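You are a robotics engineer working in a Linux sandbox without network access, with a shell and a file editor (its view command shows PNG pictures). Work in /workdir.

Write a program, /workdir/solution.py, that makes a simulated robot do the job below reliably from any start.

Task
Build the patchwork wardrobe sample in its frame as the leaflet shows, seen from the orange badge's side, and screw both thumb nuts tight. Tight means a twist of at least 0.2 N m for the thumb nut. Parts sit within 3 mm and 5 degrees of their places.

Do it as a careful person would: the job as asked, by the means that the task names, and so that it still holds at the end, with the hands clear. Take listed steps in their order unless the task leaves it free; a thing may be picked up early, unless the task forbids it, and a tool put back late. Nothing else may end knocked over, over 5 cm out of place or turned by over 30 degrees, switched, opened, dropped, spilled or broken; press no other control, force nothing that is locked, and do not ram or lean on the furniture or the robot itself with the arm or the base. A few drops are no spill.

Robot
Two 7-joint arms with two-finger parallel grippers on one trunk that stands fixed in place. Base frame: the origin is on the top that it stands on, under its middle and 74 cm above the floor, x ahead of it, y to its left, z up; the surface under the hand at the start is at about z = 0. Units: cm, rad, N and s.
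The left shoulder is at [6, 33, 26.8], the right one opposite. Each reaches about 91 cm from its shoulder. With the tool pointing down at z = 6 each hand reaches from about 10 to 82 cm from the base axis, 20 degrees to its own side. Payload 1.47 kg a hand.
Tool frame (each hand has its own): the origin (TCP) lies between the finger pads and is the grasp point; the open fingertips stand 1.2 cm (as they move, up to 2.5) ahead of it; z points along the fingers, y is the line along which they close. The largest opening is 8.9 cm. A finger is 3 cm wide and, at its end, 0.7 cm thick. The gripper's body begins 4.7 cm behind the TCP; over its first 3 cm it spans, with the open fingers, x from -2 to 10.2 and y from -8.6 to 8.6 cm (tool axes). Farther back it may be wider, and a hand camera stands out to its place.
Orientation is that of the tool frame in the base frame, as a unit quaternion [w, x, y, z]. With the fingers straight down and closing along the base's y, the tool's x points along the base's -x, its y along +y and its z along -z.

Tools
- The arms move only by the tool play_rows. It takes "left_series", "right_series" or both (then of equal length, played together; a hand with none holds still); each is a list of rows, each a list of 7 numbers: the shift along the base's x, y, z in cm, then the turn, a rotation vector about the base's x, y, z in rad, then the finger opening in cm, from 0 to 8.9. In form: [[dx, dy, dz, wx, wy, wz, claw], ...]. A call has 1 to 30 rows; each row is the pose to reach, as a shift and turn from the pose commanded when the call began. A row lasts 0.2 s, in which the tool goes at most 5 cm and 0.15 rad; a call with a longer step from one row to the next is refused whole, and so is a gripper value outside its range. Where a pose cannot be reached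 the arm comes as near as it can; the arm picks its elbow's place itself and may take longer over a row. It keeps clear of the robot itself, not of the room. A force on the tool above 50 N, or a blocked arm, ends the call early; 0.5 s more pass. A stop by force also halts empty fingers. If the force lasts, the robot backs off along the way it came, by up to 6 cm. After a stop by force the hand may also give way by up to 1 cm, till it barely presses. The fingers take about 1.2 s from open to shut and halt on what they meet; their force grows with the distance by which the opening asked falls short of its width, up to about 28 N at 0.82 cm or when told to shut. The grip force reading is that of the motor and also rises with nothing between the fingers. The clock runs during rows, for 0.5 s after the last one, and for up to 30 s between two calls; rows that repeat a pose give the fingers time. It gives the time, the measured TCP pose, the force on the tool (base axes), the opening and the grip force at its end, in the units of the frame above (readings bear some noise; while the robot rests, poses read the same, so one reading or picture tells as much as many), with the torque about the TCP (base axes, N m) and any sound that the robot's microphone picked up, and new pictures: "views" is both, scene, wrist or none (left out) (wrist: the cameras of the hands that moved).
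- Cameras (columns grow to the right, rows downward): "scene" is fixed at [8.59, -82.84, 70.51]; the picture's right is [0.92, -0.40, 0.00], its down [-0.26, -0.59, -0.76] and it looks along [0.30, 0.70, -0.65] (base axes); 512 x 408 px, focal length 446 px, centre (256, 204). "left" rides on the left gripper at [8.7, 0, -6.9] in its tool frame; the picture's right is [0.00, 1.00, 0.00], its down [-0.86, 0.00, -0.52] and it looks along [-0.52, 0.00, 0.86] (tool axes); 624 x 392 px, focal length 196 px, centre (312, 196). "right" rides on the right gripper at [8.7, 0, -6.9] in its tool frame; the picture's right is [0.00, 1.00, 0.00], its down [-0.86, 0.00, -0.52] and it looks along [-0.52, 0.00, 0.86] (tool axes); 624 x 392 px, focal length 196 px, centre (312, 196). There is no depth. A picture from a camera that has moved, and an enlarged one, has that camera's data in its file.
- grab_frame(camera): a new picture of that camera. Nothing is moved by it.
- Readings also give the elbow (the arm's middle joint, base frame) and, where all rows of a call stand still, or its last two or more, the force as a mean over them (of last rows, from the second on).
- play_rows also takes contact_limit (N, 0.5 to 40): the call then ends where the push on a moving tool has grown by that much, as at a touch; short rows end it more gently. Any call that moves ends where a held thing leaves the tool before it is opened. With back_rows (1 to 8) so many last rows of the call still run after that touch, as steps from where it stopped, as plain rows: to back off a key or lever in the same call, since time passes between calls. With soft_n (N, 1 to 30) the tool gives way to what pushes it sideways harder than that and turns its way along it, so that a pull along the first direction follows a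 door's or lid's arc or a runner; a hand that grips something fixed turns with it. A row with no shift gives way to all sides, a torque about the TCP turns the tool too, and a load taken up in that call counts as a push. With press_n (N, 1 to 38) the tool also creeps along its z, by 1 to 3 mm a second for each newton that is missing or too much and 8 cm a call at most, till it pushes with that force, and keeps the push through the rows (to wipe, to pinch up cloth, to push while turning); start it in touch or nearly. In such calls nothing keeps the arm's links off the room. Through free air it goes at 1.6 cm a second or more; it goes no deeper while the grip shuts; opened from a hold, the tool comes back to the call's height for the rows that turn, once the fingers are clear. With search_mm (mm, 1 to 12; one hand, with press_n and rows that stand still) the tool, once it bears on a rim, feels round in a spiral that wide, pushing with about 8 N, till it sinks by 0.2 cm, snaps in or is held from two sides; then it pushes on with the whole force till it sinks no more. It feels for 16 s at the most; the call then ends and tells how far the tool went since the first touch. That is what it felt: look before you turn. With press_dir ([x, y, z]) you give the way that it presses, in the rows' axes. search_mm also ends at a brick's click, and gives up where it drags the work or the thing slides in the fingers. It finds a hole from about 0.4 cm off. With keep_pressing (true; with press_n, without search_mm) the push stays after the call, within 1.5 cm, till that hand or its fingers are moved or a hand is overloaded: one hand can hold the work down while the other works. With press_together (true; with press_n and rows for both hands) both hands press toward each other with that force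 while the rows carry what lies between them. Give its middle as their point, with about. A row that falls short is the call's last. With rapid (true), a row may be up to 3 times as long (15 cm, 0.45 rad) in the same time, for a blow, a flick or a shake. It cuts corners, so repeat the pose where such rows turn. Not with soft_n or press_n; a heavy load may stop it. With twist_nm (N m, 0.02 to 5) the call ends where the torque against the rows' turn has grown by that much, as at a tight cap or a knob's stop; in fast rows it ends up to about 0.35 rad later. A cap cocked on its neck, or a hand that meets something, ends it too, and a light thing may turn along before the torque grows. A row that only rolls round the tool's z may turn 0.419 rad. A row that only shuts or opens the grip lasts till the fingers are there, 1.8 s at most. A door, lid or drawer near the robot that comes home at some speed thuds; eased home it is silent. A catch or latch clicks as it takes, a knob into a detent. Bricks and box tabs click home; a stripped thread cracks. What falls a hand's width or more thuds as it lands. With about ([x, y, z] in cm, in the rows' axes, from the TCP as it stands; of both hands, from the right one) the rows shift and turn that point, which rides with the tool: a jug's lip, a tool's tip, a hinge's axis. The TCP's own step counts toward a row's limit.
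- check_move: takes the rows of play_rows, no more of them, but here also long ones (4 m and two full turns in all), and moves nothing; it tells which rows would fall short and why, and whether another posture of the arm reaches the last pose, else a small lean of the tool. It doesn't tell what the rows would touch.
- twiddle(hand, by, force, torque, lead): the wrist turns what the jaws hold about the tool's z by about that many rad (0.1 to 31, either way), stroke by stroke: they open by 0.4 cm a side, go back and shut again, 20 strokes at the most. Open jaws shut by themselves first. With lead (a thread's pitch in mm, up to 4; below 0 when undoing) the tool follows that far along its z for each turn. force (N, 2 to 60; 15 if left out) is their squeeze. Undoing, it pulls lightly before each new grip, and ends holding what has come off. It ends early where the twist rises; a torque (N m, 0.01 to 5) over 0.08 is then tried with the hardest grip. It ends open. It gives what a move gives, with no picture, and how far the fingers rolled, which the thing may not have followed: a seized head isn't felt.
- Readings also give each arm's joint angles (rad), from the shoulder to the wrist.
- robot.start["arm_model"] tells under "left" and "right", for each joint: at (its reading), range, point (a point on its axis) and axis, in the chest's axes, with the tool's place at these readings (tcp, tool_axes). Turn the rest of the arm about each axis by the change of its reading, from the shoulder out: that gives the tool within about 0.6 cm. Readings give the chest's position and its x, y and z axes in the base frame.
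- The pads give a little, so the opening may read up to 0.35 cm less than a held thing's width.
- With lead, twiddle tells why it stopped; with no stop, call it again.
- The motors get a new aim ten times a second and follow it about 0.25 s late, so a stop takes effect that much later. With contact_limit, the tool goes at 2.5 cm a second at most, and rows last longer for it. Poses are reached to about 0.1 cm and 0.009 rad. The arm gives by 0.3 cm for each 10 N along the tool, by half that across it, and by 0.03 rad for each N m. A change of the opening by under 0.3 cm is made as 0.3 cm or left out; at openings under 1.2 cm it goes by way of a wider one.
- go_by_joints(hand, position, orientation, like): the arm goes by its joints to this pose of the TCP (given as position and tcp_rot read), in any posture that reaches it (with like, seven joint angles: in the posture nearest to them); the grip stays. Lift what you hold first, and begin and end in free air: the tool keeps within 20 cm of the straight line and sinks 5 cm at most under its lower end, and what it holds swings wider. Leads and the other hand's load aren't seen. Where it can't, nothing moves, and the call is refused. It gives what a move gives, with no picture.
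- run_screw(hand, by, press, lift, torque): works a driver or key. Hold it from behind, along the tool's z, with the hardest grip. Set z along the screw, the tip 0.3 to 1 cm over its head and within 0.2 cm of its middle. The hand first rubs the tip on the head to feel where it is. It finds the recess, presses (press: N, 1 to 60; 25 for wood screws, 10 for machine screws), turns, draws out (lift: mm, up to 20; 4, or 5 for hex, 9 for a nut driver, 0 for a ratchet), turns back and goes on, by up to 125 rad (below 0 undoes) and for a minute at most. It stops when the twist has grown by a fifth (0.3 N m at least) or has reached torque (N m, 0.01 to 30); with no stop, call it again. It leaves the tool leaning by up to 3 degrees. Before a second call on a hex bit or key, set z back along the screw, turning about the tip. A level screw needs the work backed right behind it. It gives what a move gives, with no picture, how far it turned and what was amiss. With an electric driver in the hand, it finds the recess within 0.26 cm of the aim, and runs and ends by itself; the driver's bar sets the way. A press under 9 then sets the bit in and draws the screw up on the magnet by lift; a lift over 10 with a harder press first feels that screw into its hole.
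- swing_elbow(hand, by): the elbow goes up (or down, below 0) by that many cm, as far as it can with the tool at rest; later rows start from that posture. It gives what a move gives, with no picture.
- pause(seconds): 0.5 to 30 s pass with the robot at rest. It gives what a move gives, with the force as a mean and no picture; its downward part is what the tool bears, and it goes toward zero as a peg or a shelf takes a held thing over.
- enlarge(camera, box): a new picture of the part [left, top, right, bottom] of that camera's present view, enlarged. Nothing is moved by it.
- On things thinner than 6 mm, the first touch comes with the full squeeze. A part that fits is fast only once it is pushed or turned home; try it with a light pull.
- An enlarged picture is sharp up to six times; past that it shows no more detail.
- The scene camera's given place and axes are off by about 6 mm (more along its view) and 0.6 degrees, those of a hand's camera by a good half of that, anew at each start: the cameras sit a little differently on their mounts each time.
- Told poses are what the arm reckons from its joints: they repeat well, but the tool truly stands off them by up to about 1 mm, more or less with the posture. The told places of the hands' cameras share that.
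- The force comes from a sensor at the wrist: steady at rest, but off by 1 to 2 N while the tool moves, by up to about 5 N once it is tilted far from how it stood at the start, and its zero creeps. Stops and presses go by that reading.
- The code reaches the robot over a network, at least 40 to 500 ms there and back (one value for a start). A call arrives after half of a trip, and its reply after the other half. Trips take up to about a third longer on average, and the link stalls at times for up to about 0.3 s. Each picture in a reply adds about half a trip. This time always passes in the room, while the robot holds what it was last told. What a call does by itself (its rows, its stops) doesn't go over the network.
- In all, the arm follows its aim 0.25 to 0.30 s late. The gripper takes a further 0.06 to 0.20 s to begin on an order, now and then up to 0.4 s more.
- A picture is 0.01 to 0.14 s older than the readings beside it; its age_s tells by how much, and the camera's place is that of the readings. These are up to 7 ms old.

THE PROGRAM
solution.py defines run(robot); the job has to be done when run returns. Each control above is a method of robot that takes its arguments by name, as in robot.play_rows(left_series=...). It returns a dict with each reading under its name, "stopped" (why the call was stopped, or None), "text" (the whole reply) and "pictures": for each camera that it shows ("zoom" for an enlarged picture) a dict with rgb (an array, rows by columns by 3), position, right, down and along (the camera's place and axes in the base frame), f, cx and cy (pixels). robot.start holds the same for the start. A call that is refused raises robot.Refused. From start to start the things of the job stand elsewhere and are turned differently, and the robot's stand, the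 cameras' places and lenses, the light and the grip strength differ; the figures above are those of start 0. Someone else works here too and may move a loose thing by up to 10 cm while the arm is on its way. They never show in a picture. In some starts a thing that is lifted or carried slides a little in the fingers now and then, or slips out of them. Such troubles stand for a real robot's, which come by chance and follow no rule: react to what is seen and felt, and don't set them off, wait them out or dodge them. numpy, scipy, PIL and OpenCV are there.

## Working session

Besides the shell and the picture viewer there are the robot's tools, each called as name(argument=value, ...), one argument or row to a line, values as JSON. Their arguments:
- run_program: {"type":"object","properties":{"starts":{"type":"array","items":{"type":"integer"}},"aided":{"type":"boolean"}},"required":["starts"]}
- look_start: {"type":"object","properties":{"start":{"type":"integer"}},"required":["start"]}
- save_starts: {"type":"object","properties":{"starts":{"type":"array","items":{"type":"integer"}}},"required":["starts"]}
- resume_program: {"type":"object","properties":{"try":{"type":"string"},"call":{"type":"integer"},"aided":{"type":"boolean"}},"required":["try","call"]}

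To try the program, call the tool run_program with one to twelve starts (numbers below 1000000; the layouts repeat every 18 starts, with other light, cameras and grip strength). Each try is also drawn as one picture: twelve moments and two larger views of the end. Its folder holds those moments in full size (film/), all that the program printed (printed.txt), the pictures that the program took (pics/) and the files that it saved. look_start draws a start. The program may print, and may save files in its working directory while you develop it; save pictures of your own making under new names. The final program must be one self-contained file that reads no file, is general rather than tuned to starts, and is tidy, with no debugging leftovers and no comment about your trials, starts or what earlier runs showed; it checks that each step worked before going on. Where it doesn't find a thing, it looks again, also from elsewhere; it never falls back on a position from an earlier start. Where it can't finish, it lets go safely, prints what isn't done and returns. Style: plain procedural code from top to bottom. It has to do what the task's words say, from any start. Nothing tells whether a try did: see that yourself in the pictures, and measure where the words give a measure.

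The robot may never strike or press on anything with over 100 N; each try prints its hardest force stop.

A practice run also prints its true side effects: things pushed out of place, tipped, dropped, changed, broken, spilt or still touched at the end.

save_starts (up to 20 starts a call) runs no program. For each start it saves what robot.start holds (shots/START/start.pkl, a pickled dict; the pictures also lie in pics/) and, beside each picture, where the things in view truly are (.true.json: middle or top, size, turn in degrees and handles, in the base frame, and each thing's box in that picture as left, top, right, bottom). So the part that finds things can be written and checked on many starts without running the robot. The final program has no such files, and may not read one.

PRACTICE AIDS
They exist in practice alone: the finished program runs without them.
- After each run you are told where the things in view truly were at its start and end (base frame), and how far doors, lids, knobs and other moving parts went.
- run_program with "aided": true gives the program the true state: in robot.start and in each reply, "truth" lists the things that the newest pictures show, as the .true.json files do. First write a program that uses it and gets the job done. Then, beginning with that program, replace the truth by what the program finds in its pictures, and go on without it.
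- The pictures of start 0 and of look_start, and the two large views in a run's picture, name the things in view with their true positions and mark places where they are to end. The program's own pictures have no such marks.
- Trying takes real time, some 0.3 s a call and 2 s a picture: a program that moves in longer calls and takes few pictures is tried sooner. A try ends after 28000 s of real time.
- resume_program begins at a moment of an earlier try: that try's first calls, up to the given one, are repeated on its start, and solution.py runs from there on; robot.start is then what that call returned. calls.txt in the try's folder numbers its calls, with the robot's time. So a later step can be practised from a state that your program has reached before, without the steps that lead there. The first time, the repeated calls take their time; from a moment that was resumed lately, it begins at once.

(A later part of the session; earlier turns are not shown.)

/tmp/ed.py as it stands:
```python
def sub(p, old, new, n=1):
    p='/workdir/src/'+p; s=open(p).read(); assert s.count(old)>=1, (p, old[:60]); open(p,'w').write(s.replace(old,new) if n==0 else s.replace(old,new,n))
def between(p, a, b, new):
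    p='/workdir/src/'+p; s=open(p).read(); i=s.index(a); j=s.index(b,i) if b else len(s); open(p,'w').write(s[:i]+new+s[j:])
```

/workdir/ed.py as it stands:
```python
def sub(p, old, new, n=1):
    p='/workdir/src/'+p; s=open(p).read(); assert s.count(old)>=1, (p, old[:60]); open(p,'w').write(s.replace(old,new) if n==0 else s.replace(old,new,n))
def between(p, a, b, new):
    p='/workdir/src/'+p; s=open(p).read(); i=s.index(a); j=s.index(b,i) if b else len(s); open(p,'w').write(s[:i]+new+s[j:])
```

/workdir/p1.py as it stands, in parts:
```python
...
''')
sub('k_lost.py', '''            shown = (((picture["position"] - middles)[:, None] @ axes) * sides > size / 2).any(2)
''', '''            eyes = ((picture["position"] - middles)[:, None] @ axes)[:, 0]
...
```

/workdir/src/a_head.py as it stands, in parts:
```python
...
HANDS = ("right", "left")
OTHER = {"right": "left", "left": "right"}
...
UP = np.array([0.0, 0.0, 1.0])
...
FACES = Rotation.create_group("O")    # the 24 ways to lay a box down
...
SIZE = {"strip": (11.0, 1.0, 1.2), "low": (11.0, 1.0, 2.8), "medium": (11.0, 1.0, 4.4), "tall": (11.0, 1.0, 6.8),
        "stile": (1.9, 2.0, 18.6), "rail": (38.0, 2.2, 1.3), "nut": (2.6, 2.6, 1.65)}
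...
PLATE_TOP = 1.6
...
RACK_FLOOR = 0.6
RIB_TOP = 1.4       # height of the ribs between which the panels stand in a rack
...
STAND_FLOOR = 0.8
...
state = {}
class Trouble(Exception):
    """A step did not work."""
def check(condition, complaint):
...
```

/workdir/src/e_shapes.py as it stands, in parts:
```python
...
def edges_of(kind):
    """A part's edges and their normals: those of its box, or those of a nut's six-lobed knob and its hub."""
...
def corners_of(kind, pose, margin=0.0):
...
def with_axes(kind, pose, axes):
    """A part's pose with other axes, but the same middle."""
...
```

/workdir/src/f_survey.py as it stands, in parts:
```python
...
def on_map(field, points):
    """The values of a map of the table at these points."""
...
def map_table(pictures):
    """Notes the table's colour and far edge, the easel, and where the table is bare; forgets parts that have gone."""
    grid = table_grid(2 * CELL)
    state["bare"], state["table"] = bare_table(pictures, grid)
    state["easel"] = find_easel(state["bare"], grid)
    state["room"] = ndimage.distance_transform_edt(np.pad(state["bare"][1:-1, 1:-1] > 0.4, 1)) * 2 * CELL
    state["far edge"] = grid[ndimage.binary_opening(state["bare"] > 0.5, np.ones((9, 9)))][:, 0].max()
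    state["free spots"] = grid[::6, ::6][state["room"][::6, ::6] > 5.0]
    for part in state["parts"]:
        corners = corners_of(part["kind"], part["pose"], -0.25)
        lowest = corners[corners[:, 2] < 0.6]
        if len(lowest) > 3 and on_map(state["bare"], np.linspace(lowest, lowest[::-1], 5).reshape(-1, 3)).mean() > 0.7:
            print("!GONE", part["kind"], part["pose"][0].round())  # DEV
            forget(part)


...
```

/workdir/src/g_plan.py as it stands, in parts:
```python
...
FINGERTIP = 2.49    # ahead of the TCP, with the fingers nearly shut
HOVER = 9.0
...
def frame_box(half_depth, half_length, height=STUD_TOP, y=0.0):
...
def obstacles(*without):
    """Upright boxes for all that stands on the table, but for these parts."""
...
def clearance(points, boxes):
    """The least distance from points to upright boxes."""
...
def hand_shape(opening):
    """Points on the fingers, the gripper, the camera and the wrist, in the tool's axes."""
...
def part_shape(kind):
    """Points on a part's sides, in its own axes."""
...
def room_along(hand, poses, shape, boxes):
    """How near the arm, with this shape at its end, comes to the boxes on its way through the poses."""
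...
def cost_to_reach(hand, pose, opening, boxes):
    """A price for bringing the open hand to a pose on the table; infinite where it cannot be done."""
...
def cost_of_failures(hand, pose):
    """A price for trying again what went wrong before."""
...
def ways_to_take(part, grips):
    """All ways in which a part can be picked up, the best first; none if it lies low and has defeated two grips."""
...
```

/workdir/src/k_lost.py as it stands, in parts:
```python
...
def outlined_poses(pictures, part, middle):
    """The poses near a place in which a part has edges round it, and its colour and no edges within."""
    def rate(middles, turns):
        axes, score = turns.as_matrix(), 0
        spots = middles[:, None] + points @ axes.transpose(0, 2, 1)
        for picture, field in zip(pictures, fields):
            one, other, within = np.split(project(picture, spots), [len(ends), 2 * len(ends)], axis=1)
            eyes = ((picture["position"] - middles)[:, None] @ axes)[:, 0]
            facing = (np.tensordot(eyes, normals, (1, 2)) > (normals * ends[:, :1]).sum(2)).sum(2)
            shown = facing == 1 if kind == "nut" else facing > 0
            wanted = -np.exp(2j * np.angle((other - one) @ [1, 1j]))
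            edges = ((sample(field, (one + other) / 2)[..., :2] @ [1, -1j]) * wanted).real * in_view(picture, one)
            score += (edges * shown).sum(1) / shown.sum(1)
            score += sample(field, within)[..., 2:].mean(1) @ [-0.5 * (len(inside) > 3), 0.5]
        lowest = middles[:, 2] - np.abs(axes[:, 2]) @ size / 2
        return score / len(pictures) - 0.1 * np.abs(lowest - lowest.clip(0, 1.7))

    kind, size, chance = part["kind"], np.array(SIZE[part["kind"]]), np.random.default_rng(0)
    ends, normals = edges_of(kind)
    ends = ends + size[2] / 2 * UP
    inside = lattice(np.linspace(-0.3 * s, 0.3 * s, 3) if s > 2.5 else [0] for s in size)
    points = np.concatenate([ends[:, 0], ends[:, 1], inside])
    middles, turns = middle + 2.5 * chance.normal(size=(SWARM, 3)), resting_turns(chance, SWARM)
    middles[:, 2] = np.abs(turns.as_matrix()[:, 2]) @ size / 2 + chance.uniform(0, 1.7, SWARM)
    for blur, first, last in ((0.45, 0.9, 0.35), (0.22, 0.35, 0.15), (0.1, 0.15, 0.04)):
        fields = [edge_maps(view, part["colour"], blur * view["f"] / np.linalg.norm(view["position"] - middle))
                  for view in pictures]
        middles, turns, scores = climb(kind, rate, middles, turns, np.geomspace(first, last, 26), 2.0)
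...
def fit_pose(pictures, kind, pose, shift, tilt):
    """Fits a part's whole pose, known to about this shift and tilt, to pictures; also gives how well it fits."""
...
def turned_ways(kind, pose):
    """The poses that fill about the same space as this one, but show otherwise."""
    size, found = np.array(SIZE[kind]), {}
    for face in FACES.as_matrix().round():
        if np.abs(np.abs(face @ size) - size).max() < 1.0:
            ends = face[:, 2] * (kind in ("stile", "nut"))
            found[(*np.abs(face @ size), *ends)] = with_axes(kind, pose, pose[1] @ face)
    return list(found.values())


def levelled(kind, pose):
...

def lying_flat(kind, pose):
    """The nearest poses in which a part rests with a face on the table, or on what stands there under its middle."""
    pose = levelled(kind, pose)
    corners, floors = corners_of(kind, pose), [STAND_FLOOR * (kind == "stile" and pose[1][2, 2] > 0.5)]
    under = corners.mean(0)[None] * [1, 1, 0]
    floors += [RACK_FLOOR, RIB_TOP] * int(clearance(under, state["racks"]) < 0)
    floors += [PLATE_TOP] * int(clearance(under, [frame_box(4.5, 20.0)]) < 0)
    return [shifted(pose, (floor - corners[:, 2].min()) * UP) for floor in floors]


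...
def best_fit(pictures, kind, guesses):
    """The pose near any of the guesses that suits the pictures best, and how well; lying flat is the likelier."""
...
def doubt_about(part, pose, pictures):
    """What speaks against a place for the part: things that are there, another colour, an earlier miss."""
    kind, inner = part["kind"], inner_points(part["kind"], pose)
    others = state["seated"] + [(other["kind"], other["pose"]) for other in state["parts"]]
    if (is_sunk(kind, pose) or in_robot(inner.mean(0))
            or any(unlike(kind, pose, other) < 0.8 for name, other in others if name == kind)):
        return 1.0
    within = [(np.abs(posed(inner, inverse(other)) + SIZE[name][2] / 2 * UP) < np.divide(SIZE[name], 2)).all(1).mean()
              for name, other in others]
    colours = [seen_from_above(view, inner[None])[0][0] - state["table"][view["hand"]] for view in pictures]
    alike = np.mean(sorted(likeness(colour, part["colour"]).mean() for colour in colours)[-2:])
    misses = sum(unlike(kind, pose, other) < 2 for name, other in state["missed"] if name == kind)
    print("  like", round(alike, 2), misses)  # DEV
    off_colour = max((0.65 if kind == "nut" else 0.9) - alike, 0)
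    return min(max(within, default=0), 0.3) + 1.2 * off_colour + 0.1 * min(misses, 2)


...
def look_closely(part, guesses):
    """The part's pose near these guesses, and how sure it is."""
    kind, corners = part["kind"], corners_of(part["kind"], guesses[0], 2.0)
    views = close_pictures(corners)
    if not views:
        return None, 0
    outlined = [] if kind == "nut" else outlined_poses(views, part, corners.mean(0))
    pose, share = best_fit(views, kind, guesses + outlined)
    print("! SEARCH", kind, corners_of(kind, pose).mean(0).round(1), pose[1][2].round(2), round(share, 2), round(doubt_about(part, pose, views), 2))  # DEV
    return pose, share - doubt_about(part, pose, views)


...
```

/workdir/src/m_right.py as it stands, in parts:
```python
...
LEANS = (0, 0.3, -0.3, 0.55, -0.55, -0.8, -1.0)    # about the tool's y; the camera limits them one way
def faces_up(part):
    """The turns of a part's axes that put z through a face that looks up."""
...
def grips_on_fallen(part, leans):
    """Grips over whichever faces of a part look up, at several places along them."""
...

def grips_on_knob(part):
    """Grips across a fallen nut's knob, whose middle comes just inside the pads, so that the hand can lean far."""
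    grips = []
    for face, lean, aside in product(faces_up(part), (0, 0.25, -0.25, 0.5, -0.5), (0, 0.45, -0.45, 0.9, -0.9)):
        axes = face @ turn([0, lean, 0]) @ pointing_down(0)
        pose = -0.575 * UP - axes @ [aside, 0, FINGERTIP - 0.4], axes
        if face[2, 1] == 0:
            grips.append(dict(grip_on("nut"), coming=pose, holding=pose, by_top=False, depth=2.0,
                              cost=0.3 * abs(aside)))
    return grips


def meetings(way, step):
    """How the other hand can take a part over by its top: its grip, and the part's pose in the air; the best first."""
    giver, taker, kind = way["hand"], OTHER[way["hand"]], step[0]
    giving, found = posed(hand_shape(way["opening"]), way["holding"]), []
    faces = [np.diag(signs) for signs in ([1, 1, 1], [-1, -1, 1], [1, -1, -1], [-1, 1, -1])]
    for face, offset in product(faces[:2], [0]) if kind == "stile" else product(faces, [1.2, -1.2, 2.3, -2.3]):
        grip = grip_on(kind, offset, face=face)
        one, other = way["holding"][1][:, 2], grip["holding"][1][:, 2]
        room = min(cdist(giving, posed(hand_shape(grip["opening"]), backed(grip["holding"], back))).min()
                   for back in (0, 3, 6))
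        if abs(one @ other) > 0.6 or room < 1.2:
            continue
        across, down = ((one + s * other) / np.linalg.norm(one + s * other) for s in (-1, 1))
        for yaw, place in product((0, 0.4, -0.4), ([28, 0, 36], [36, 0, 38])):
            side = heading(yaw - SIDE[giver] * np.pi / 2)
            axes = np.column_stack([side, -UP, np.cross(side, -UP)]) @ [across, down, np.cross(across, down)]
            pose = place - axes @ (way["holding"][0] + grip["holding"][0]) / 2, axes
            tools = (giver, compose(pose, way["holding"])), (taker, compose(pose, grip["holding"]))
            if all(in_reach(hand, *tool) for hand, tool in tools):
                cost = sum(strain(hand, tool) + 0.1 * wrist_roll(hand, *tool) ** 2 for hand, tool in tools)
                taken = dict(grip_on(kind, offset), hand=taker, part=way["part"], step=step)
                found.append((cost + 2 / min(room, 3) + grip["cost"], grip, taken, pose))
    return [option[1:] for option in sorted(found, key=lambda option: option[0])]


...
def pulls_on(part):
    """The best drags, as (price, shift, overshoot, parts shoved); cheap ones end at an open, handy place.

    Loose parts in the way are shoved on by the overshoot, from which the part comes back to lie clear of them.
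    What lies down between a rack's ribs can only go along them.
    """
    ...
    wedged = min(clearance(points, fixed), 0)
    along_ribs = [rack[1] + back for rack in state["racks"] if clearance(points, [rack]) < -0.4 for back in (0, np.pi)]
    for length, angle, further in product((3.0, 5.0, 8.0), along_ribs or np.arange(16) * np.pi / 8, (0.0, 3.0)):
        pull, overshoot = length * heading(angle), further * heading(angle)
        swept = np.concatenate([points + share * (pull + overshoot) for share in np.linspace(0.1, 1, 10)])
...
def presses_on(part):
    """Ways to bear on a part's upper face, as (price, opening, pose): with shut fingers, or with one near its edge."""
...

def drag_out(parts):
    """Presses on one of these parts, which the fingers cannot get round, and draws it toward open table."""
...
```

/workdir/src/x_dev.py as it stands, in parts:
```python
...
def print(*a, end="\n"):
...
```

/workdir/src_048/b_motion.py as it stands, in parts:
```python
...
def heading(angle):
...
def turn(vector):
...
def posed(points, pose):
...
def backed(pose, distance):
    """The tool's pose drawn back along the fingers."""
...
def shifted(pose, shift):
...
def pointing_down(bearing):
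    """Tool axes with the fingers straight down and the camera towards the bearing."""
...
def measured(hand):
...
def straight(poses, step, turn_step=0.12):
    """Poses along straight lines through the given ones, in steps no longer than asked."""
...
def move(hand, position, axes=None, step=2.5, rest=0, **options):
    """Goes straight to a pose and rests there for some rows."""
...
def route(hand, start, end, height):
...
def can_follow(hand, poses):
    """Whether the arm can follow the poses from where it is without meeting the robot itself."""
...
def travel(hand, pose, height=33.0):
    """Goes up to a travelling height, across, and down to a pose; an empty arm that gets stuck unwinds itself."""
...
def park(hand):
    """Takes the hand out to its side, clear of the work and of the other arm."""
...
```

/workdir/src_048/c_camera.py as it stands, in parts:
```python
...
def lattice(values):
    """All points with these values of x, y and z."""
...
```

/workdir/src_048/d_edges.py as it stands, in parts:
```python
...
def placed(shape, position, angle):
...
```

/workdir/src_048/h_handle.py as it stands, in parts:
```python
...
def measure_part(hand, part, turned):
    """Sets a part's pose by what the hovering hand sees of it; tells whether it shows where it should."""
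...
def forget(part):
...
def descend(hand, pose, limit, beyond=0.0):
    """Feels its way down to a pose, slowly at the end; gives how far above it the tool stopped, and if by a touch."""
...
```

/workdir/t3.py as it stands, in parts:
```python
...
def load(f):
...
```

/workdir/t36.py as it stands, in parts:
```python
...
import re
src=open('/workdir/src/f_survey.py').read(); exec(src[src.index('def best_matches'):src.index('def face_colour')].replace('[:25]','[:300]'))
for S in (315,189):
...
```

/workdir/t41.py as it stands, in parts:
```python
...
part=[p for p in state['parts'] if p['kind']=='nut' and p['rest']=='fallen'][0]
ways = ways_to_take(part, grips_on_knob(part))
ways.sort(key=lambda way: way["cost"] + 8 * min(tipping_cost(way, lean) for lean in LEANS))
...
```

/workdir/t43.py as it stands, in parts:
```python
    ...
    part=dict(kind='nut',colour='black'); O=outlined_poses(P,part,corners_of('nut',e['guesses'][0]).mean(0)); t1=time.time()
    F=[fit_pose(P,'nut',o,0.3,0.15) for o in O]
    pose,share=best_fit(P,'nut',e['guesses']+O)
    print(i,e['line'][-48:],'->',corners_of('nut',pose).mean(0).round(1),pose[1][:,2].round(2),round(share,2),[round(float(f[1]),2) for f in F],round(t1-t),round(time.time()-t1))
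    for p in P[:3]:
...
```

View /tmp/a.png

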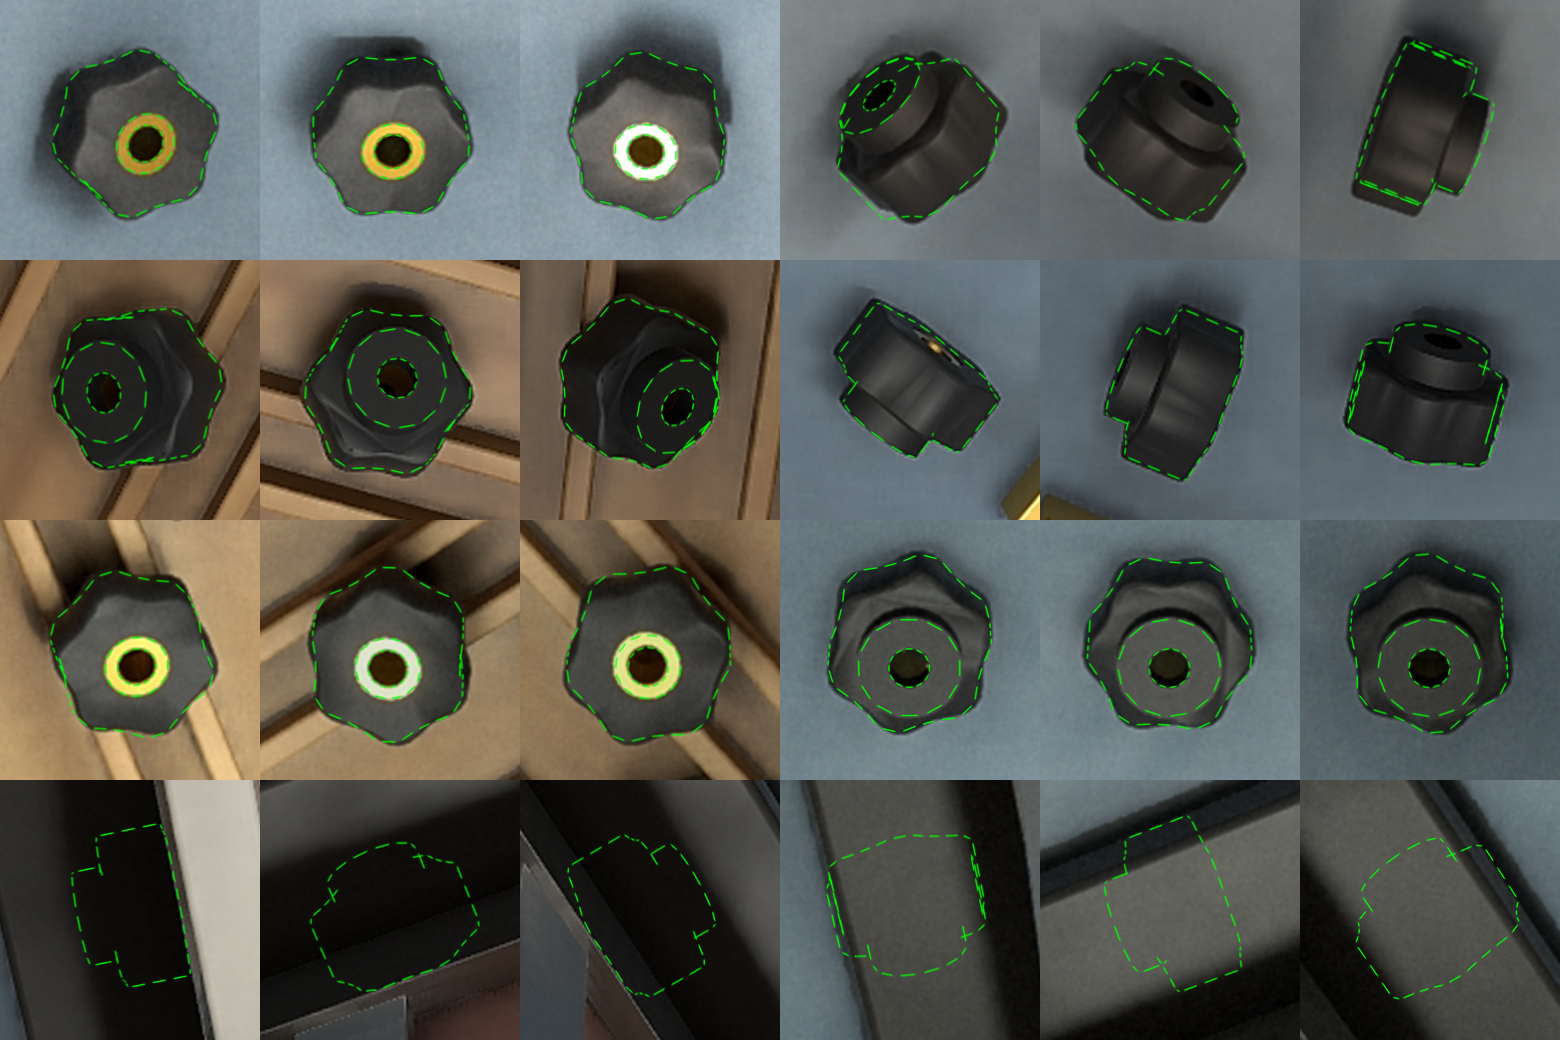

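```bash
cd /workdir; cat > p2.py <<'EOF'
from ed import *
sub('k_lost.py', '''    size, found = np.array(SIZE[kind]), {}
    for face in FACES.as_matrix().round():
        if np.abs(np.abs(face @ size) - size).max() < 1.0:
            ends = face[:, 2] * (kind in ("stile", "nut"))
''', '''    size, found = np.array(SIZE[kind]), {}
    if kind == "nut":
        return [with_axes(kind, pose, pose[1] @ turn([flip, 0, 0]) @ turn(lobes * UP))
                for flip in (0, np.pi) for lobes in (0, -0.35, 0.35)]
    for face in FACES.as_matrix().round():
        if np.abs(np.abs(face @ size) - size).max() < 1.0:
            ends = face[:, 2] * (kind == "stile")
''')
sub('k_lost.py', '''    outlined = [] if kind == "nut" else outlined_poses(views, part, corners.mean(0))
    pose, share = best_fit(views, kind, guesses + outlined)
''', '''    guesses = [with_axes(kind, guesses[0], np.eye(3))] if kind == "nut" else guesses
    pose, share = best_fit(views, kind, guesses + outlined_poses(views, part, corners.mean(0)))
''')
EOF
python3 p2.py; sed -i "s/best_fit(P,'nut',e\['guesses'\]+O)/best_fit(P,'nut',[with_axes('nut',e['guesses'][0],np.eye(3))]+O)/" t43.py
sed -i "s/\[round(float(f\[1\]),2) for f in F\]/[round(float(f[0][1][2,2]),1) for f in F]/" t43.py
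(python3 t43.py 0 2 3 5 7 9 11 13 15 17 18 19 21 22 23 26 27 > /tmp/o1.txt &) ; python3 - <<'EOF'
import pickle
N=pickle.load(open('/workdir/nuts.pkl','rb'))
print([(i,e['line'][-46:]) for i,e in enumerate(N) if 44<=i<86 and float(e['line'].split('[')[2].split()[0])<33])
EOF
sleep 420; cat /tmp/o1.txt
```

```text
[(47, ' [ 30.  -33.9   1.8] [0.71 0.12 0.69] 0.66 0.0'), (49, '29.3 -36.    1. ] [ 0.01  0.04 -1.  ] 0.76 0.0'), (51, 'nut [ 28.5 -43.7   0.9] [ 0. -0. -1.] 0.75 0.0'), (53, 'CH nut [29.3  0.4  0.9] [-0.  0. -1.] 0.82 0.0'), (55, 'CH nut [22.9  0.6  0.9] [-0. -0. -1.] 0.79 0.0'), (57, 'CH nut [29.7  0.7  0.9] [ 0.  0. -1.] 0.76 0.0'), (59, ' [23.1  0.4  0.9] [-0.04  0.03 -1.  ] 0.78 0.0'), (61, 't [28.7 -0.9  0.1] [-0.01  0.05  1.  ] 0.4 0.0'), (62, 'RCH nut [22.9  0.2  0.8] [-0.  0.  1.] 0.0 0.0'), (70, ' [ 5.5 -0.1 -1.4] [-0.03 -0.98 -0.19] 0.19 0.0'), (73, ' [28.1 -0.6  1.2] [-0.   -1.    0.06] 0.46 0.0'), (81, ' nut [ 32.7 -29.8   2.3] [-0.  0.  1.] 0.9 0.0'), (82, 'CH nut [24.6 22.9  2.3] [-0. -0. -1.] 0.79 0.0'), (84, 'RCH nut [29.2  6.3  0.9] [-0.  0. -1.] 0.8 0.0')]
0 ARCH nut [17.7 44.6  0.9] [ 0. -0.  1.] 0.88 0.1 -> [17.7 44.6  0.9] [0. 0. 1.] 0.92 [-1.0, -1.0, -1.0] 12 9
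2 ARCH nut [30.8 -6.4  0.9] [-0.  0.  1.] 0.78 0.0 -> [30.8 -6.4  0.9] [0. 0. 1.] 0.92 [-1.0, -1.0, -1.0] 12 9
3 H nut [ 19.4 -49.3   0.9] [-0.  0.  1.] 0.89 0.1 -> [ 19.4 -49.3   0.9] [-0.  0.  1.] 0.91 [-1.0, -1.0, -1.0] 12 9
5 H nut [ 21.1 -48.4   0.8] [-0. -0.  1.] 0.86 0.1 -> [ 21.1 -48.4   0.8] [-0.  0.  1.] 0.93 [-0.9, -1.0, -1.0] 12 9
7 H nut [ 11.8 -18.5   1.3] [ 0.  1. -0.] 0.43 0.0 -> [ 11.8 -18.4   1.2] [-1.    0.04 -0.01] 0.68 [-0.1, -0.9, -1.0] 12 9
9 H nut [ 11.8 -18.4   1.2] [ 1. -0. -0.] 0.86 0.0 -> [ 11.7 -18.4   1.5] [-0.22  0.07 -0.97] 0.4 [-0.9, -1.0, 0.9] 12 9
11 ARCH nut [24.9 -1.   0.9] [-0.  0.  1.] 0.76 0.0 -> [24.9 -1.   0.9] [0. 0. 1.] 0.95 [-0.9, -1.0, -1.0] 12 9
13 ARCH nut [30.5 42.6  0.9] [-0.  0.  1.] 0.82 0.0 -> [30.5 42.6  0.9] [0. 0. 1.] 0.92 [-1.0, -1.0, -1.0] 12 9
15 H nut [ 25.7 -45.7   1.3] [ 0.  1. -0.] 0.79 0.0 -> [ 25.7 -45.8   1.3] [-0.99  0.17 -0.  ] 0.78 [-0.2, -0.2, 0.4] 13 9
17 H nut [ 59.6 -42.7   0.8] [-0. -0.  1.] 0.82 0.0 -> [ 59.6 -42.7   0.8] [ 0. -0.  1.] 0.95 [-1.0, -1.0, -1.0] 10 7
18 ut [30.8  1.7  2. ] [ 0.21 -0.5  -0.84] 0.75 0.0 -> [30.7  1.7  2. ] [-0.56  0.   -0.83] 0.76 [-0.8, -0.8, -0.8] 12 14
19 H nut [ 25.6 -45.7   1.3] [ 0.  1. -0.] 0.86 0.0 -> [ 25.6 -45.8   1.3] [-0.99  0.17 -0.  ] 0.79 [-0.3, -0.3, -0.3] 12 11
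21 H nut [ 25.5 -46.6   1.3] [-1. -0.  0.] 0.45 0.0 -> [ 25.5 -46.8   1.3] [-0.99  0.17 -0.  ] 0.79 [-0.4, -0.2, -0.3] 16 12
22 [ 25.5 -46.8   1.2] [-1.    0.   -0.02] 0.75 0.0 -> [ 25.5 -46.8   1.3] [-0.99  0.17 -0.  ] 0.76 [-0.3, 0.5, 0.4] 16 10
23 ut [31.  -2.7  2. ] [-0.02  0.42 -0.91] 0.74 0.0 -> [31.  -2.7  2.1] [-0.46 -0.   -0.89] 0.75 [-0.9, -0.9, -0.9] 14 10
26 ut [25.8 -8.1  2. ] [ 0.05 -0.36 -0.93] 0.78 0.0 -> [25.8 -8.1  2. ] [-0.36 -0.2  -0.91] 0.79 [-1.0, -0.9, -1.0] 10 7
27 [ 23.1 -15.4   1.9] [ 0.28 -0.1  -0.96] 0.66 0.0 -> [ 23.  -15.5   2. ] [-0.29 -0.28 -0.91] 0.73 [-0.9, -1.0, -0.9] 18 15
```

```bash
cd /workdir; cat > p3.py <<'EOF'
from ed import *
sub('k_lost.py', '''    guesses = [with_axes(kind, guesses[0], np.eye(3))] if kind == "nut" else guesses
    pose, share = best_fit(views, kind, guesses + outlined_poses(views, part, corners.mean(0)))
''', '''    outlined = outlined_poses(views, part, corners.mean(0))
    if kind == "nut":
        tilts = [0 * UP] + [np.pi / 2 * heading(angle) for angle in np.arange(5) * np.pi / 5]
        guesses, outlined = [with_axes(kind, outlined[0], turn(tilt)) for tilt in tilts], outlined[:1]
    pose, share = best_fit(views, kind, guesses + outlined)
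''')
EOF
python3 p3.py; python3 - <<'EOF'
s=open('/workdir/t43.py').read()
s=s.replace("F=[fit_pose(P,'nut',o,0.3,0.15) for o in O]","F=[]; tilts = [0 * UP] + [np.pi / 2 * heading(angle) for angle in np.arange(5) * np.pi / 5]").replace("[with_axes('nut',e['guesses'][0],np.eye(3))]+O","[with_axes('nut',O[0],turn(tilt)) for tilt in tilts]+O[:1]")
open('/workdir/t43.py','w').write(s)
EOF
export OMP_NUM_THREADS=1 OPENBLAS_NUM_THREADS=1; (python3 t43.py 7 9 15 18 21 22 27 32 42 47 49 > /tmp/o1.txt &) ; python3 t43.py 61 73 81 82 86 6 10 14 16 37 44 > /tmp/o2.txt; sleep 20; cat /tmp/o1.txt /tmp/o2.txt
```

```text
61 nut [28.7 -0.9  0.1] [-0.01  0.05  1.  ] 0.4 0.0 -> [28.6 -1.2  1.2] [ 0.01  1.   -0.04] 0.73 [] 14 17
73 ut [28.1 -0.6  1.2] [-0.   -1.    0.06] 0.46 0.0 -> [28.6 -1.2  1.3] [ 0.02  1.   -0.04] 0.71 [] 16 17
81 CH nut [ 32.7 -29.8   2.3] [-0.  0.  1.] 0.9 0.0 -> [ 32.7 -29.8   2.3] [ 0. -0.  1.] 0.91 [] 15 29
82 ARCH nut [24.6 22.9  2.3] [-0. -0. -1.] 0.79 0.0 -> [24.6 22.9  2.3] [-0.  0. -1.] 0.82 [] 14 29
86 ARCH nut [23.   1.1  0.9] [-0.  0. -1.] 0.74 0.0 -> [23.1  1.1  0.9] [ 0.  0. -1.] 0.87 [] 14 17
6 ARCH nut [45.8 23.3  1.3] [-0.  1. -0.] 0.47 0.0 -> [46.  15.9  1.3] [-1.    0.09  0.  ] 0.36 [] 12 18
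10 H nut [45.5 22.7  0.3] [1.   0.   0.01] 0.47 0.0 -> [46.  15.7  1.4] [ 0.99  0.04 -0.12] 0.32 [] 11 18
14 [ 42.1 -32.5   2.6] [-0.    0.99 -0.1 ] 0.38 0.0 -> [ 44.8 -30.3   2.9] [-0.98 -0.17 -0.  ] 0.29 [] 13 17
16 [ 42.3 -21.5   3.3] [-0.09 -0.97  0.24] 0.53 0.0 -> [ 44.  -26.2   2.9] [1.   0.04 0.  ] 0.28 [] 10 17
37 nut [41.4  5.1  1.8] [-0.97  0.24 -0.  ] 0.5 1.0 -> [45.5  2.3  1.8] [ 0.6   0.8  -0.09] 0.16 [] 15 18
44  [ 42.7 -16.9   3.9] [-0.99  0.   -0.1 ] 0.6 0.0 -> [ 46.1 -18.4   1.3] [ 1.    0.07 -0.  ] 0.28 [] 14 17
```

```bash
sleep 45; cat /tmp/o1.txt
```

```text
7 H nut [ 11.8 -18.5   1.3] [ 0.  1. -0.] 0.43 0.0 -> [ 11.8 -18.4   1.2] [-1.    0.04 -0.01] 0.68 [] 14 18
9 H nut [ 11.8 -18.4   1.2] [ 1. -0. -0.] 0.86 0.0 -> [ 11.8 -18.4   1.3] [-1.    0.06  0.  ] 0.77 [] 15 18
15 H nut [ 25.7 -45.7   1.3] [ 0.  1. -0.] 0.79 0.0 -> [ 25.7 -45.8   1.4] [-0.98  0.19 -0.04] 0.78 [] 14 16
18 ut [30.8  1.7  2. ] [ 0.21 -0.5  -0.84] 0.75 0.0 -> [30.7  1.7  2. ] [-0.57  0.01 -0.82] 0.78 [] 15 28
21 H nut [ 25.5 -46.6   1.3] [-1. -0.  0.] 0.45 0.0 -> [ 25.5 -46.8   1.3] [-0.99  0.17 -0.  ] 0.8 [] 15 18
22 [ 25.5 -46.8   1.2] [-1.    0.   -0.02] 0.75 0.0 -> [ 25.5 -46.8   1.3] [-0.99  0.17 -0.  ] 0.76 [] 15 17
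27 [ 23.1 -15.4   1.9] [ 0.28 -0.1  -0.96] 0.66 0.0 -> [ 22.9 -15.5   2. ] [-0.31 -0.25 -0.92] 0.68 [] 18 20
32 H nut [ 30.9 -33.5   1.9] [-1. -0.  0.] 0.53 0.0 -> [ 33.1 -30.4   2.4] [-0.  0.  1.] 0.89 [] 15 27
42 H nut [ 31.  -33.8   1.3] [-0.  1. -0.] 0.46 0.0 -> [ 32.8 -30.2   2.3] [ 0. -0.  1.] 0.92 [] 13 29
47 ut [ 30.  -33.9   1.8] [0.71 0.12 0.69] 0.66 0.0 -> [ 32.8 -30.2   2.4] [ 0. -0.  1.] 0.92 [] 14 29
49 [ 29.3 -36.    1. ] [ 0.01  0.04 -1.  ] 0.76 0.0 -> [ 29.3 -35.9   0.9] [ 0. -0. -1.] 0.78 [] 13 28
```

```bash
cd /workdir; grep -E "FRAME|HIT" runs/049_start202/dev.txt | cut -c1-200 | tail -7; grep -v -E "CANNOT|ELBOW|like|UNWIND" runs/049_start202/dev.txt | awk -F'[][]' '$2>=826 && $2<=1260' | grep -v -E "PART|gap|HELD|level" | cut -c1-150 | head -50; cat src/i_build.py | sed -n 1,60p
```

```text
[196] FRAME [ 0.   -0.04] 0.94
[226] FRAME [-0.01 -0.04] 1.0
[519] FRAME [-0.01  0.03] 1.0
[643] FRAME [ 0.03 -0.06] 0.97
[836] !HIT ['play', 'travel', 'aim_at', 'do_one', 'g'] right [22.42, 20.68, 33.08] eft hand): the arm was blocked (arm near the other arm); the [14.88, -20.8, 52.48]
[950] FRAME [ 0.   -0.03] 0.97
[1345] FRAME [0.01 0.03] 1.0
[833] ! SEARCH medium [ 36.7 -33.    1.9] [ 0.   -0.93  0.36] 0.78 0.0
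[835] !PLAN ('tall', 'white', 0) right [14.6 27.   2.4] 5.8 hand_over 1503.5
[836] !HIT ['play', 'travel', 'aim_at', 'do_one', 'g'] right [22.42, 20.68, 33.08] eft hand): the arm was blocked (arm near the other arm); the [14.88
[836] SHORT [22.42 20.68 33.08] [0.695, 0.391, 0.768, 1.347, -0.267, 1.515, -0.159] ['stopped in row 21 (left hand): the arm was blocked (arm near the
[836] Mishap: the right hand did not get to [21. 22. 12.]: stopped in row 21 (left hand): the arm was blocked (arm near the other arm); the commanded 
[895] SURVEY missing [] [('strip', 0.54), ('tall', 0.56), ('medium', 0.35)]
[900] !PLAN ('tall', 'white', 0) left [14.6 27.   2.4] 6.3 hand_over 1598.3
[907]   down 0.02 [ 0.03 -0.  ] [-1.0, 0.3, -0.6] None
[914] ! OVER tall [0.16 0.01 0.04] [ 0.   -0.01 -0.  ] [0.98 0.44 0.44 0.29 0.39]
[917]   over None [0.4, -0.5, 0.2] [-0.9, 0.6, -0.6] 1.01
[926]   down -0.05 [0.03 0.03] [0.6, 0.0, -0.4] stopped in row 16 (right hand): the force on the tool changed by as mu
[934] PLAN ('tall', 'white', 0) left [29.  -0.9  6.8] 0.9 set_in 1681.1
[942]   down 0.03 [ 0.04 -0.02] [-1.0, 0.3, -0.7] None
[950] FRAME [ 0.   -0.03] 0.97
[954]   down 0.01 [ 0.07 -0.08] [-1.6, 1.4, 3.0] None
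[959] ! DRAG medium right 0.0 [ 36.9 -33.    4.9] [-0.3 -3.   0. ] 3.5 []
[964]   down 0.42 [ 0.05 -0.05] [1.1, 0.2, -0.6] stopped in row 8 (right hand): the force on the tool changed by as muc
[965] !  pulled [ 36.77 -35.9    4.92] [0.9, 2.5, 6.8] None
[1023] !GONE nut [20. 29.  2.]
[1036] ! SEARCH medium [ 36.6 -35.5   2. ] [-0.  1.  0.] 0.72 0.0
[1037] ! DRAG medium right 0.0 [ 36.6 -35.5   5. ] [-3.1  7.4  0. ] 3.6 []
[1042]   down -0.08 [0.   0.01] [0.7, -0.1, -0.5] stopped in row 10 (right hand): the force on the tool changed by as mu
[1043] !  pulled [ 34.98 -30.87   4.92] [0.5, 0.1, -0.2] stopped in row 15 (right hand): the force on the tool changed by as much as was asked; the co
[1113] ! SEARCH medium [ 30.7 -30.9   1.7] [-0.16 -0.99  0.01] 0.54 0.0
[1126] ! SEARCH medium [ 35.3 -31.5   2. ] [ 0. -1. -0.] 0.73 0.0
[1127] ! DRAG medium right 0.0 [ 35.3 -31.5   5. ] [-3.1  7.4  0. ] 3.7 []
[1133]   down 0.03 [-0.01  0.02] [0.6, -0.2, -0.6] stopped in row 10 (right hand): the force on the tool changed by as mu
[1134] !  pulled [ 32.35 -24.03   4.9 ] [-0.4, -2.2, 6.9] None
[1207] ! SEARCH medium [ 33.5 -28.4   2. ] [-0. -1.  0.] 0.89 0.0
[1208] !PLAN ('medium', 'brown', 1) right [ 35.7 -28.8   2. ] 4.3 hand_over 2179.6
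[1216]   down 0.01 [0.02 0.03] [0.7, -0.4, -0.9] None
[1223] ! OVER medium [ 0.09 -0.09 -0.1 ] [ 0.01 -0.01 -0.01] [0.95 0.7  0.5  0.48 0.42]
[1226]   over None [-0.8, 0.7, -0.6] [0.9, -0.4, -0.7] 1.01
[1236]   down -0.02 [-0.   -0.02] [-0.5, 0.0, -0.1] stopped in row 15 (left hand): the force on the tool changed by as muc
[1242] PLAN ('medium', 'brown', 1) left [29.  -0.9  4.4] 0.8 set_in 2268.5
[1249]   down 0.04 [-0.03 -0.02] [-0.9, 0.3, -0.3] None
[1255] !INJECT ('medium', 'brown') [36. 21. 22.]
[1255] Mishap: injected
# ---------------------------------------------------------------- building

LOWEST_IN_BAY = 11.0    # below this height of the TCP the camera would meet the stile
NUT_RUN = 37.0          # how far a nut turns from the top of its stud down to the rail
DIP = 0.17              # the tilt with which a bar's first end enters its groove


def measure_frame(hand, shape, box):
    """How far a piece of the frame, given in the frame's axes, is from where it is expected; and how well it shows."""
    def outline(figures, picture):
        return posed(shape, frame) + [*figures, 0]

    frame = in_frame(hand, [0, 0, 0])
    pictures = zoom_pictures(hand, posed(box, frame))
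    figures, share = fit_outline(pictures, outline, [0, 0], [0.3, 0.3], [(0.4, 0.1), (0.1, 0.07), (0, 0.07)])
    print("FRAME", figures.round(2), round(share, 2))  # DEV
    return np.r_[figures, 0], share


def upright_shift(hand, number):
    """How far the top of a post (-3, 3) or stile (-1, 1) stands from where it is expected."""
    top = np.array([0, number * BAY_PITCH / 2, STILE_TOP])
    shape = post_top(np.sign(number)) if abs(number) == 3 else part_top("stile") + top
    shift, share = measure_frame(hand, shape, cube(top, [3, 3, 1]))
    check(share > 0.5, "the top of an upright is not seen where it belongs")
    return shift


def camera_side(hand, seat):
    """1 if the camera stands out to the frame's left when a part is in this seat, -1 if to its right."""
    return round(seat[1][:, 0] @ heading(state["frame"][hand][1] + np.pi / 2))


def true_seat(plan):
    """Measures the held part and, from just beside the frame, where its seat really is."""
    hand, seat, (kind, _, bay) = plan["hand"], plan["seat"], plan["step"]
    poses = before_seat(plan, seat)
    check(measure_held(poses) or measure_held(poses), f"the {kind} is not seen clearly in the hand")
    if kind == "stile":
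        shift, share = measure_frame(hand, frame_base(), cube([0, bay * BAY_PITCH / 2, SILL], [4, 5, 0]))
    elif kind == "nut":
        top = np.array([0, 1.5 * BAY_PITCH * bay, STUD_TOP])
        shift, share = measure_frame(hand, ring(*top, 0.21), cube(top, [2, 2, 2]))
    else:
        shift, share = upright_shift(hand, 2 * bay + camera_side(hand, seat)), 1.0
    return shifted(seat, shift * (share > 0.45))


def feel_in(find_seat, rise, step):
    """Lowers the held part from this high onto its seat; where it misses, measures again and tries round about."""
    hand, kind = state["held"]["hand"], state["held"]["part"]["kind"]
    near, far = ([step * size * heading(angle) for angle in np.arange(count) * 2 * np.pi / count]
                 for size, count in ((1, 6), (1.8, 10)))
    for shifts in ([0], [0, *near[::2]], [0, *near[1::2]], far[::2], far[1::2]):
        seat = find_seat()
        for shift in shifts:
            settle(hand, tool_for(shifted(seat, shift + rise * UP)))
            above = state["aim"][hand]
            touched = play(hand, straight([above, shifted(above, -(rise + 0.6) * UP)], 0.2), contact_limit=5.0)
            left = measured(hand)[0][2] - tool_for(seat)[0][2]
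```

```bash
cd /workdir; cat > p4.py <<'EOF'
from ed import *
between('m_right.py', 'def grips_on_knob(', 'def meetings(', '''def grips_on_nut(part):
    """Grips across a fallen nut's knob or hub, whose middle comes just inside the pads, so that the hand can lean."""
    grips, knob, hub = [], [(0.575, 2.6, inside) for inside in (0.4, 0.2, 0.05)], (1.4, 1.6, 0.12)
    for face, lean, aside in product(faces_up(part), (0, 0.25, -0.25, 0.5, -0.5), (0, 0.45, -0.45, 0.9, -0.9)):
        axes = face @ turn([0, lean, 0]) @ pointing_down(0)
        if face[2, 1] == 0 and (face[2, 2] == 0 or face[0, 0] == 1):
            for level, width, inside in knob + [hub] * int(face[2, 2] == -1 and lean == 0):
                pose = -level * UP - axes @ [aside, 0, FINGERTIP - inside], axes
                grips.append(dict(width=width, opening=4.0, coming=pose, holding=pose, by_top=False, depth=2.0,
                                  cost=0.3 * abs(aside) + 4 * (0.4 - inside)))
    return grips


''')
sub('m_right.py', 'grips_on_knob(part)', 'grips_on_nut(part)')
sub('m_right.py', '''    along_ribs = [rack[1] + back for rack in state["racks"] if clearance(points, [rack]) < -0.4 for back in (0, np.pi)]
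    for length, angle, further in product((3.0, 5.0, 8.0), along_ribs or np.arange(16) * np.pi / 8, (0.0, 3.0)):
''', '''    along_ribs = [rack[1] + back for rack in state["racks"] if clearance(points, [rack]) < -0.3 for back in (0, np.pi)]
    lengths = (3.0, 5.0, 8.0) + (12.0,) * on_rack(part["kind"], part["pose"])
    for length, angle, further in product(lengths, along_ribs or np.arange(16) * np.pi / 8, (0.0, 3.0)):
''')
between('m_right.py', 'def drag_out(', None, '''def pushes_on(part, pull):
    """Ways to come behind a part on a rack with shut fingers, just above the ribs, as (price, opening, pose)."""
    way, points = pull / np.linalg.norm(pull), posed(part_shape(part["kind"]), part["pose"])
    upper = points[points[:, 2] > min(RIB_TOP + 0.3, points[:, 2].max() - 0.01)]
    rear = upper[upper @ way < (upper @ way).min() + 1.0].mean(0)
    for quarter, height in product(range(4), (RIB_TOP + 0.2, RIB_TOP + 0.7)):
        tip = rear + ((points @ way).min() - rear @ way - (2.0, 2.4)[quarter % 2]) * way
        if height < rear[2] + 0.3 and height < upper[:, 2].max() - 0.15:
            axes = pointing_down(np.arctan2(way[1], way[0]) + (quarter + 1) * np.pi / 2)
            yield 2 * (quarter % 2) + height - RIB_TOP, 0.0, backed((np.r_[tip[:2], height], axes), FINGERTIP)


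def drags_on(part):
    """All ways to slide a part on, each with its price. A rack would come along with a part that is pressed on it."""
    pulls, racked = pulls_on(part), on_rack(part["kind"], part["pose"])
    starts = [(cost + 10 * racked, opening, pose, pulls, True) for cost, opening, pose in presses_on(part)]
    starts += [(*start, [pull], False) for pull in pulls if racked for start in pushes_on(part, pull[1])]
    for hand, (cost, opening, pose, choices, pressed) in product(HANDS, starts):
        cost += cost_to_reach(hand, pose, opening, obstacles(*[part] * pressed)) / 2 + cost_of_failures(hand, pose)
        for price, pull, overshoot, shoved in choices if cost < np.inf else []:
            end, boxes = shifted(pose, pull + overshoot), obstacles(part, *shoved)
            price += cost + cost_to_reach(hand, end, opening, boxes) / 2
            if price < np.inf and room_along(hand, straight([pose, end], 2.0), hand_shape(opening), boxes) > 0.1:
                yield price, part, hand, opening, pose, pressed, pull, overshoot, shoved


def drag_out(parts):
    """Slides one of these parts, which the fingers cannot get round, toward open table: pressing on it, or pushing."""
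    drags = sorted((drag for part in parts for drag in drags_on(part)), key=lambda drag: drag[0])
    for _, part, hand, opening, pose, pressed, pull, overshoot, shoved in drags[:150]:
        park(OTHER[hand])
        there = route(hand, state["aim"][hand], backed(pose, HOVER), 33.0)
        if can_follow(hand, there + [pose, shifted(pose, pull + overshoot)]):
            break
    else:
        raise Trouble(f"the {parts[0]['kind']} lies out of the fingers' reach")
    print("! DRAG", part["kind"], hand, opening, pose[0].round(1), pull.round(1), round(_, 1), pressed, [p["kind"] for p in shoved])  # DEV
    before = corners_of(part["kind"], part["pose"])
    state["claw"][hand], state["lost"], part["failed grips"] = opening, (part, before.mean(0) + pull), 0
    state["failed"].append((hand, pose))
    travel(hand, backed(pose, HOVER))
    measure_part(hand, part, 0)
    pose = shifted(pose, (corners_of(part["kind"], part["pose"]) - before).mean(0) * [1, 1, pressed])
    stopped = move(hand, *backed(pose, 2.0), contact_limit=6.0)
    left, _ = descend(hand, pose, 3.0, 0.6 * pressed) if not stopped else (2.0, True)
    check(left < (1.9 if pressed else 0.4), f"the hand met something on its way to the {part['kind']}")
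    for other in shoved:
        forget(other)
        state["surveyed"] = False
    force = 4.0 if on_rack(part["kind"], part["pose"]) else 7.0
    manner = dict(press_n=force, press_dir=[0.0, 0.0, -1.0], contact_limit=20.0) if pressed else dict(contact_limit=6.0)
    for shift in (pull + overshoot, -overshoot * pressed) if shoved else (pull,):
        move(hand, state["aim"][hand][0] + shift, step=0.4, **manner)
        print("!  pulled", measured(hand)[0], state["reply"][hand + "_wrist_force"], state["reply"]["stopped"])  # DEV
    move(hand, *backed(measured(hand), HOVER))
''')
sub('k_lost.py', '''    corners, floors = corners_of(kind, pose), [STAND_FLOOR * (kind == "stile" and pose[1][2, 2] > 0.5)]
    under = corners.mean(0)[None] * [1, 1, 0]
    floors += [RACK_FLOOR, RIB_TOP] * int(clearance(under, state["racks"]) < 0)
    floors += [PLATE_TOP] * int(clearance(under, [frame_box(4.5, 20.0)]) < 0)
''', '''    corners, floors = corners_of(kind, pose), [STAND_FLOOR * (kind == "stile" and pose[1][2, 2] > 0.5)]
    floors += [RACK_FLOOR, RIB_TOP] * on_rack(kind, pose)
    floors += [PLATE_TOP] * int(clearance(corners.mean(0)[None] * [1, 1, 0], [frame_box(4.5, 20.0)]) < 0)
''')
sub('k_lost.py', '''def lying_flat(kind, pose):''', '''def on_rack(kind, pose):
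    return bool(clearance(corners_of(kind, pose).mean(0)[None] * [1, 1, 0], state["racks"]) < 0)


def lying_flat(kind, pose):''')
sub('k_lost.py', '''    return min(max(within, default=0), 0.3) + 1.2 * off_colour + 0.1 * min(misses, 2)
''', '''    wood_on_wood = part["colour"] == "brown" and on_rack(kind, pose)
    return min(max(within, default=0), 0.3) + 1.2 * off_colour + 0.1 * (min(misses, 2) + wood_on_wood)
''')
sub('k_lost.py', '''        return score / len(pictures) - 0.1 * np.abs(lowest - lowest.clip(0, 1.7))
''', '''        taken = (cdist(middles, known) < 0.8 * size.min()).any(1)
        return score / len(pictures) - 0.1 * np.abs(lowest - lowest.clip(0, 1.7)) - 0.5 * taken
''')
sub('k_lost.py', '''    ends, normals = edges_of(kind)
''', '''    known = np.reshape([corners_of(other["kind"], other["pose"]).mean(0) for other in state["parts"]], (-1, 3))
    ends, normals = edges_of(kind)
''')
sub('f_survey.py', '''    for part in state["parts"]:
        corners = corners_of(part["kind"], part["pose"], -0.25)
''', '''    shares = lattice([np.linspace(-0.85, 0.85, 7)] * 2 + [[0]])
    state["racks"] = [(top, angle, *half) for top, angle, *half in state["racks"]
                      if (on_map(state["bare"], placed(shares * [*half, 0], top, angle)) > 0.5).mean() < 0.25]
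    for part in state["parts"]:
        corners = corners_of(part["kind"], part["pose"], -0.25)
''')
sub('f_survey.py', "forgets parts that have gone.", "forgets what has gone.")
EOF
python3 p4.py; sed -i 's/grips_on_knob/grips_on_nut/' t41.py; time python3 t41.py 049_start202 2209 | head -8
cat > t44.py <<'EOF'
# t44.py RUN CALL : plans and drags for fallen parts at a logged step (reach checks by the robot left out)
from tdev import *
d=glob.glob(f'/workdir/runs/{sys.argv[1]}*')[0]; L=pickle.load(open(d+'/log.pkl','rb')); S=[e for e in L if e['tag']=='step']
for c in sys.argv[2:]:
  e=[e for e in S if e['call']>=int(c)][0]; state.update(e['state']); print(e['call'],[(r[0][:2].round(1).tolist(),round(float(r[1]),2)) for r in state['racks']])
  for part in [p for p in state['parts'] if p['rest']=='fallen']:
    t=time.time(); ways=ways_to_take(part, grips_on_nut(part) if part['kind']=='nut' else grips_on_fallen(part,LEANS[:5]))
    print(' ',part['kind'],corners_of(part['kind'],part['pose']).mean(0).round(1),part['pose'][1][2].round(2),on_rack(part['kind'],part['pose']),'ways',len(ways),ways and (round(ways[0]['cost'],1),ways[0]['width']),round(time.time()-t))
    t=time.time(); D=sorted(drags_on(part),key=lambda d:d[0])
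    for x in D[:2]: print('    ',round(x[0],1),x[2],x[4][0].round(1),x[5],x[6].round(1),[q['kind'] for q in x[8]],round(time.time()-t))
EOF
python3 t44.py 049_start193 1195; python3 t44.py 049_start200 825; python3 t44.py 049_start196 1431; python3 t44.py 049_start202 956 1036
```

```text
left 1.87 tool z in part [-0.48  0.    0.88] tcp [ 0.77 -0.   -2.93]
   -1.0 0.26 tilt from upright 94 3 0.43
   -0.8 0.36 tilt from upright 106 3 0.12
   -0.55 0.5 tilt from upright 120 3 0.0
   -0.3 0.7 tilt from upright 134 3 0.0
   0 0.88 tilt from upright 151 3 0.0
   0.3 0.98 tilt from upright 169 3 0.0
   0.55 1.07 tilt from upright 177 3 0.05
1195 [([38.3, -3.9], 1.55), ([34.8, 53.9], 1.5)]
  strip [43.2 53.7  1.9] [-0. -1.  0.] True ways 82 (np.float64(4.1), np.float64(1.2)) 1
     -1.5 left [38.8 60.   4.6] False [ 8.5 -8.5  0. ] [] 46
     0.1 left [38.1 59.3  4.6] False [ 7.4 -3.1  0. ] [] 46
  strip [28.1 54.8  1.1] [0. 1. 0.] True ways 6 (np.float64(6.2), np.float64(1.2)) 1
     9.3 left [28.1 54.8  4.1] True [ 0.8 12.   0. ] [] 42
     9.3 left [28.1 54.8  4.1] True [ 0.8 12.   0. ] [] 42
  low [38.6 -3.3  1.6] [ 0.01 -0.92  0.38] True ways 0 [] 1
     14.0 right [38.4 -3.3  4.5] True [ -0.3 -12.    0. ] ['nut'] 17
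     14.0 right [38.4 -3.3  4.5] True [ -0.3 -12.    0. ] ['nut'] 17
830 [([32.8, -57.6], 1.45), ([35.0, 4.6], 1.55)]
  strip [32.8  2.   1.2] [ 0. -0.  1.] True ways 56 (np.float64(2.5), np.float64(1.0)) 3
     2.8 left [32.4 -5.5  4.1] False [0.1 3.  0. ] [] 67
     2.8 right [32.4 -5.5  4.1] False [0.1 3.  0. ] [] 67
  medium [ 36.6 -61.8   2.5] [-0.   -0.72  0.7 ] True ways 0 [] 1
     14.5 right [ 37.9 -61.9   4.4] True [0.9 7.9 0. ] [] 5
     14.5 right [ 37.9 -61.9   4.4] True [0.9 7.9 0. ] [] 5
Still running in the background as job /tmp/bash_jobs.1000/b23e2c70f0c8 (pid 6905).
real	0m26.348s
user	0m26.034s
sys	0m0.177s
```

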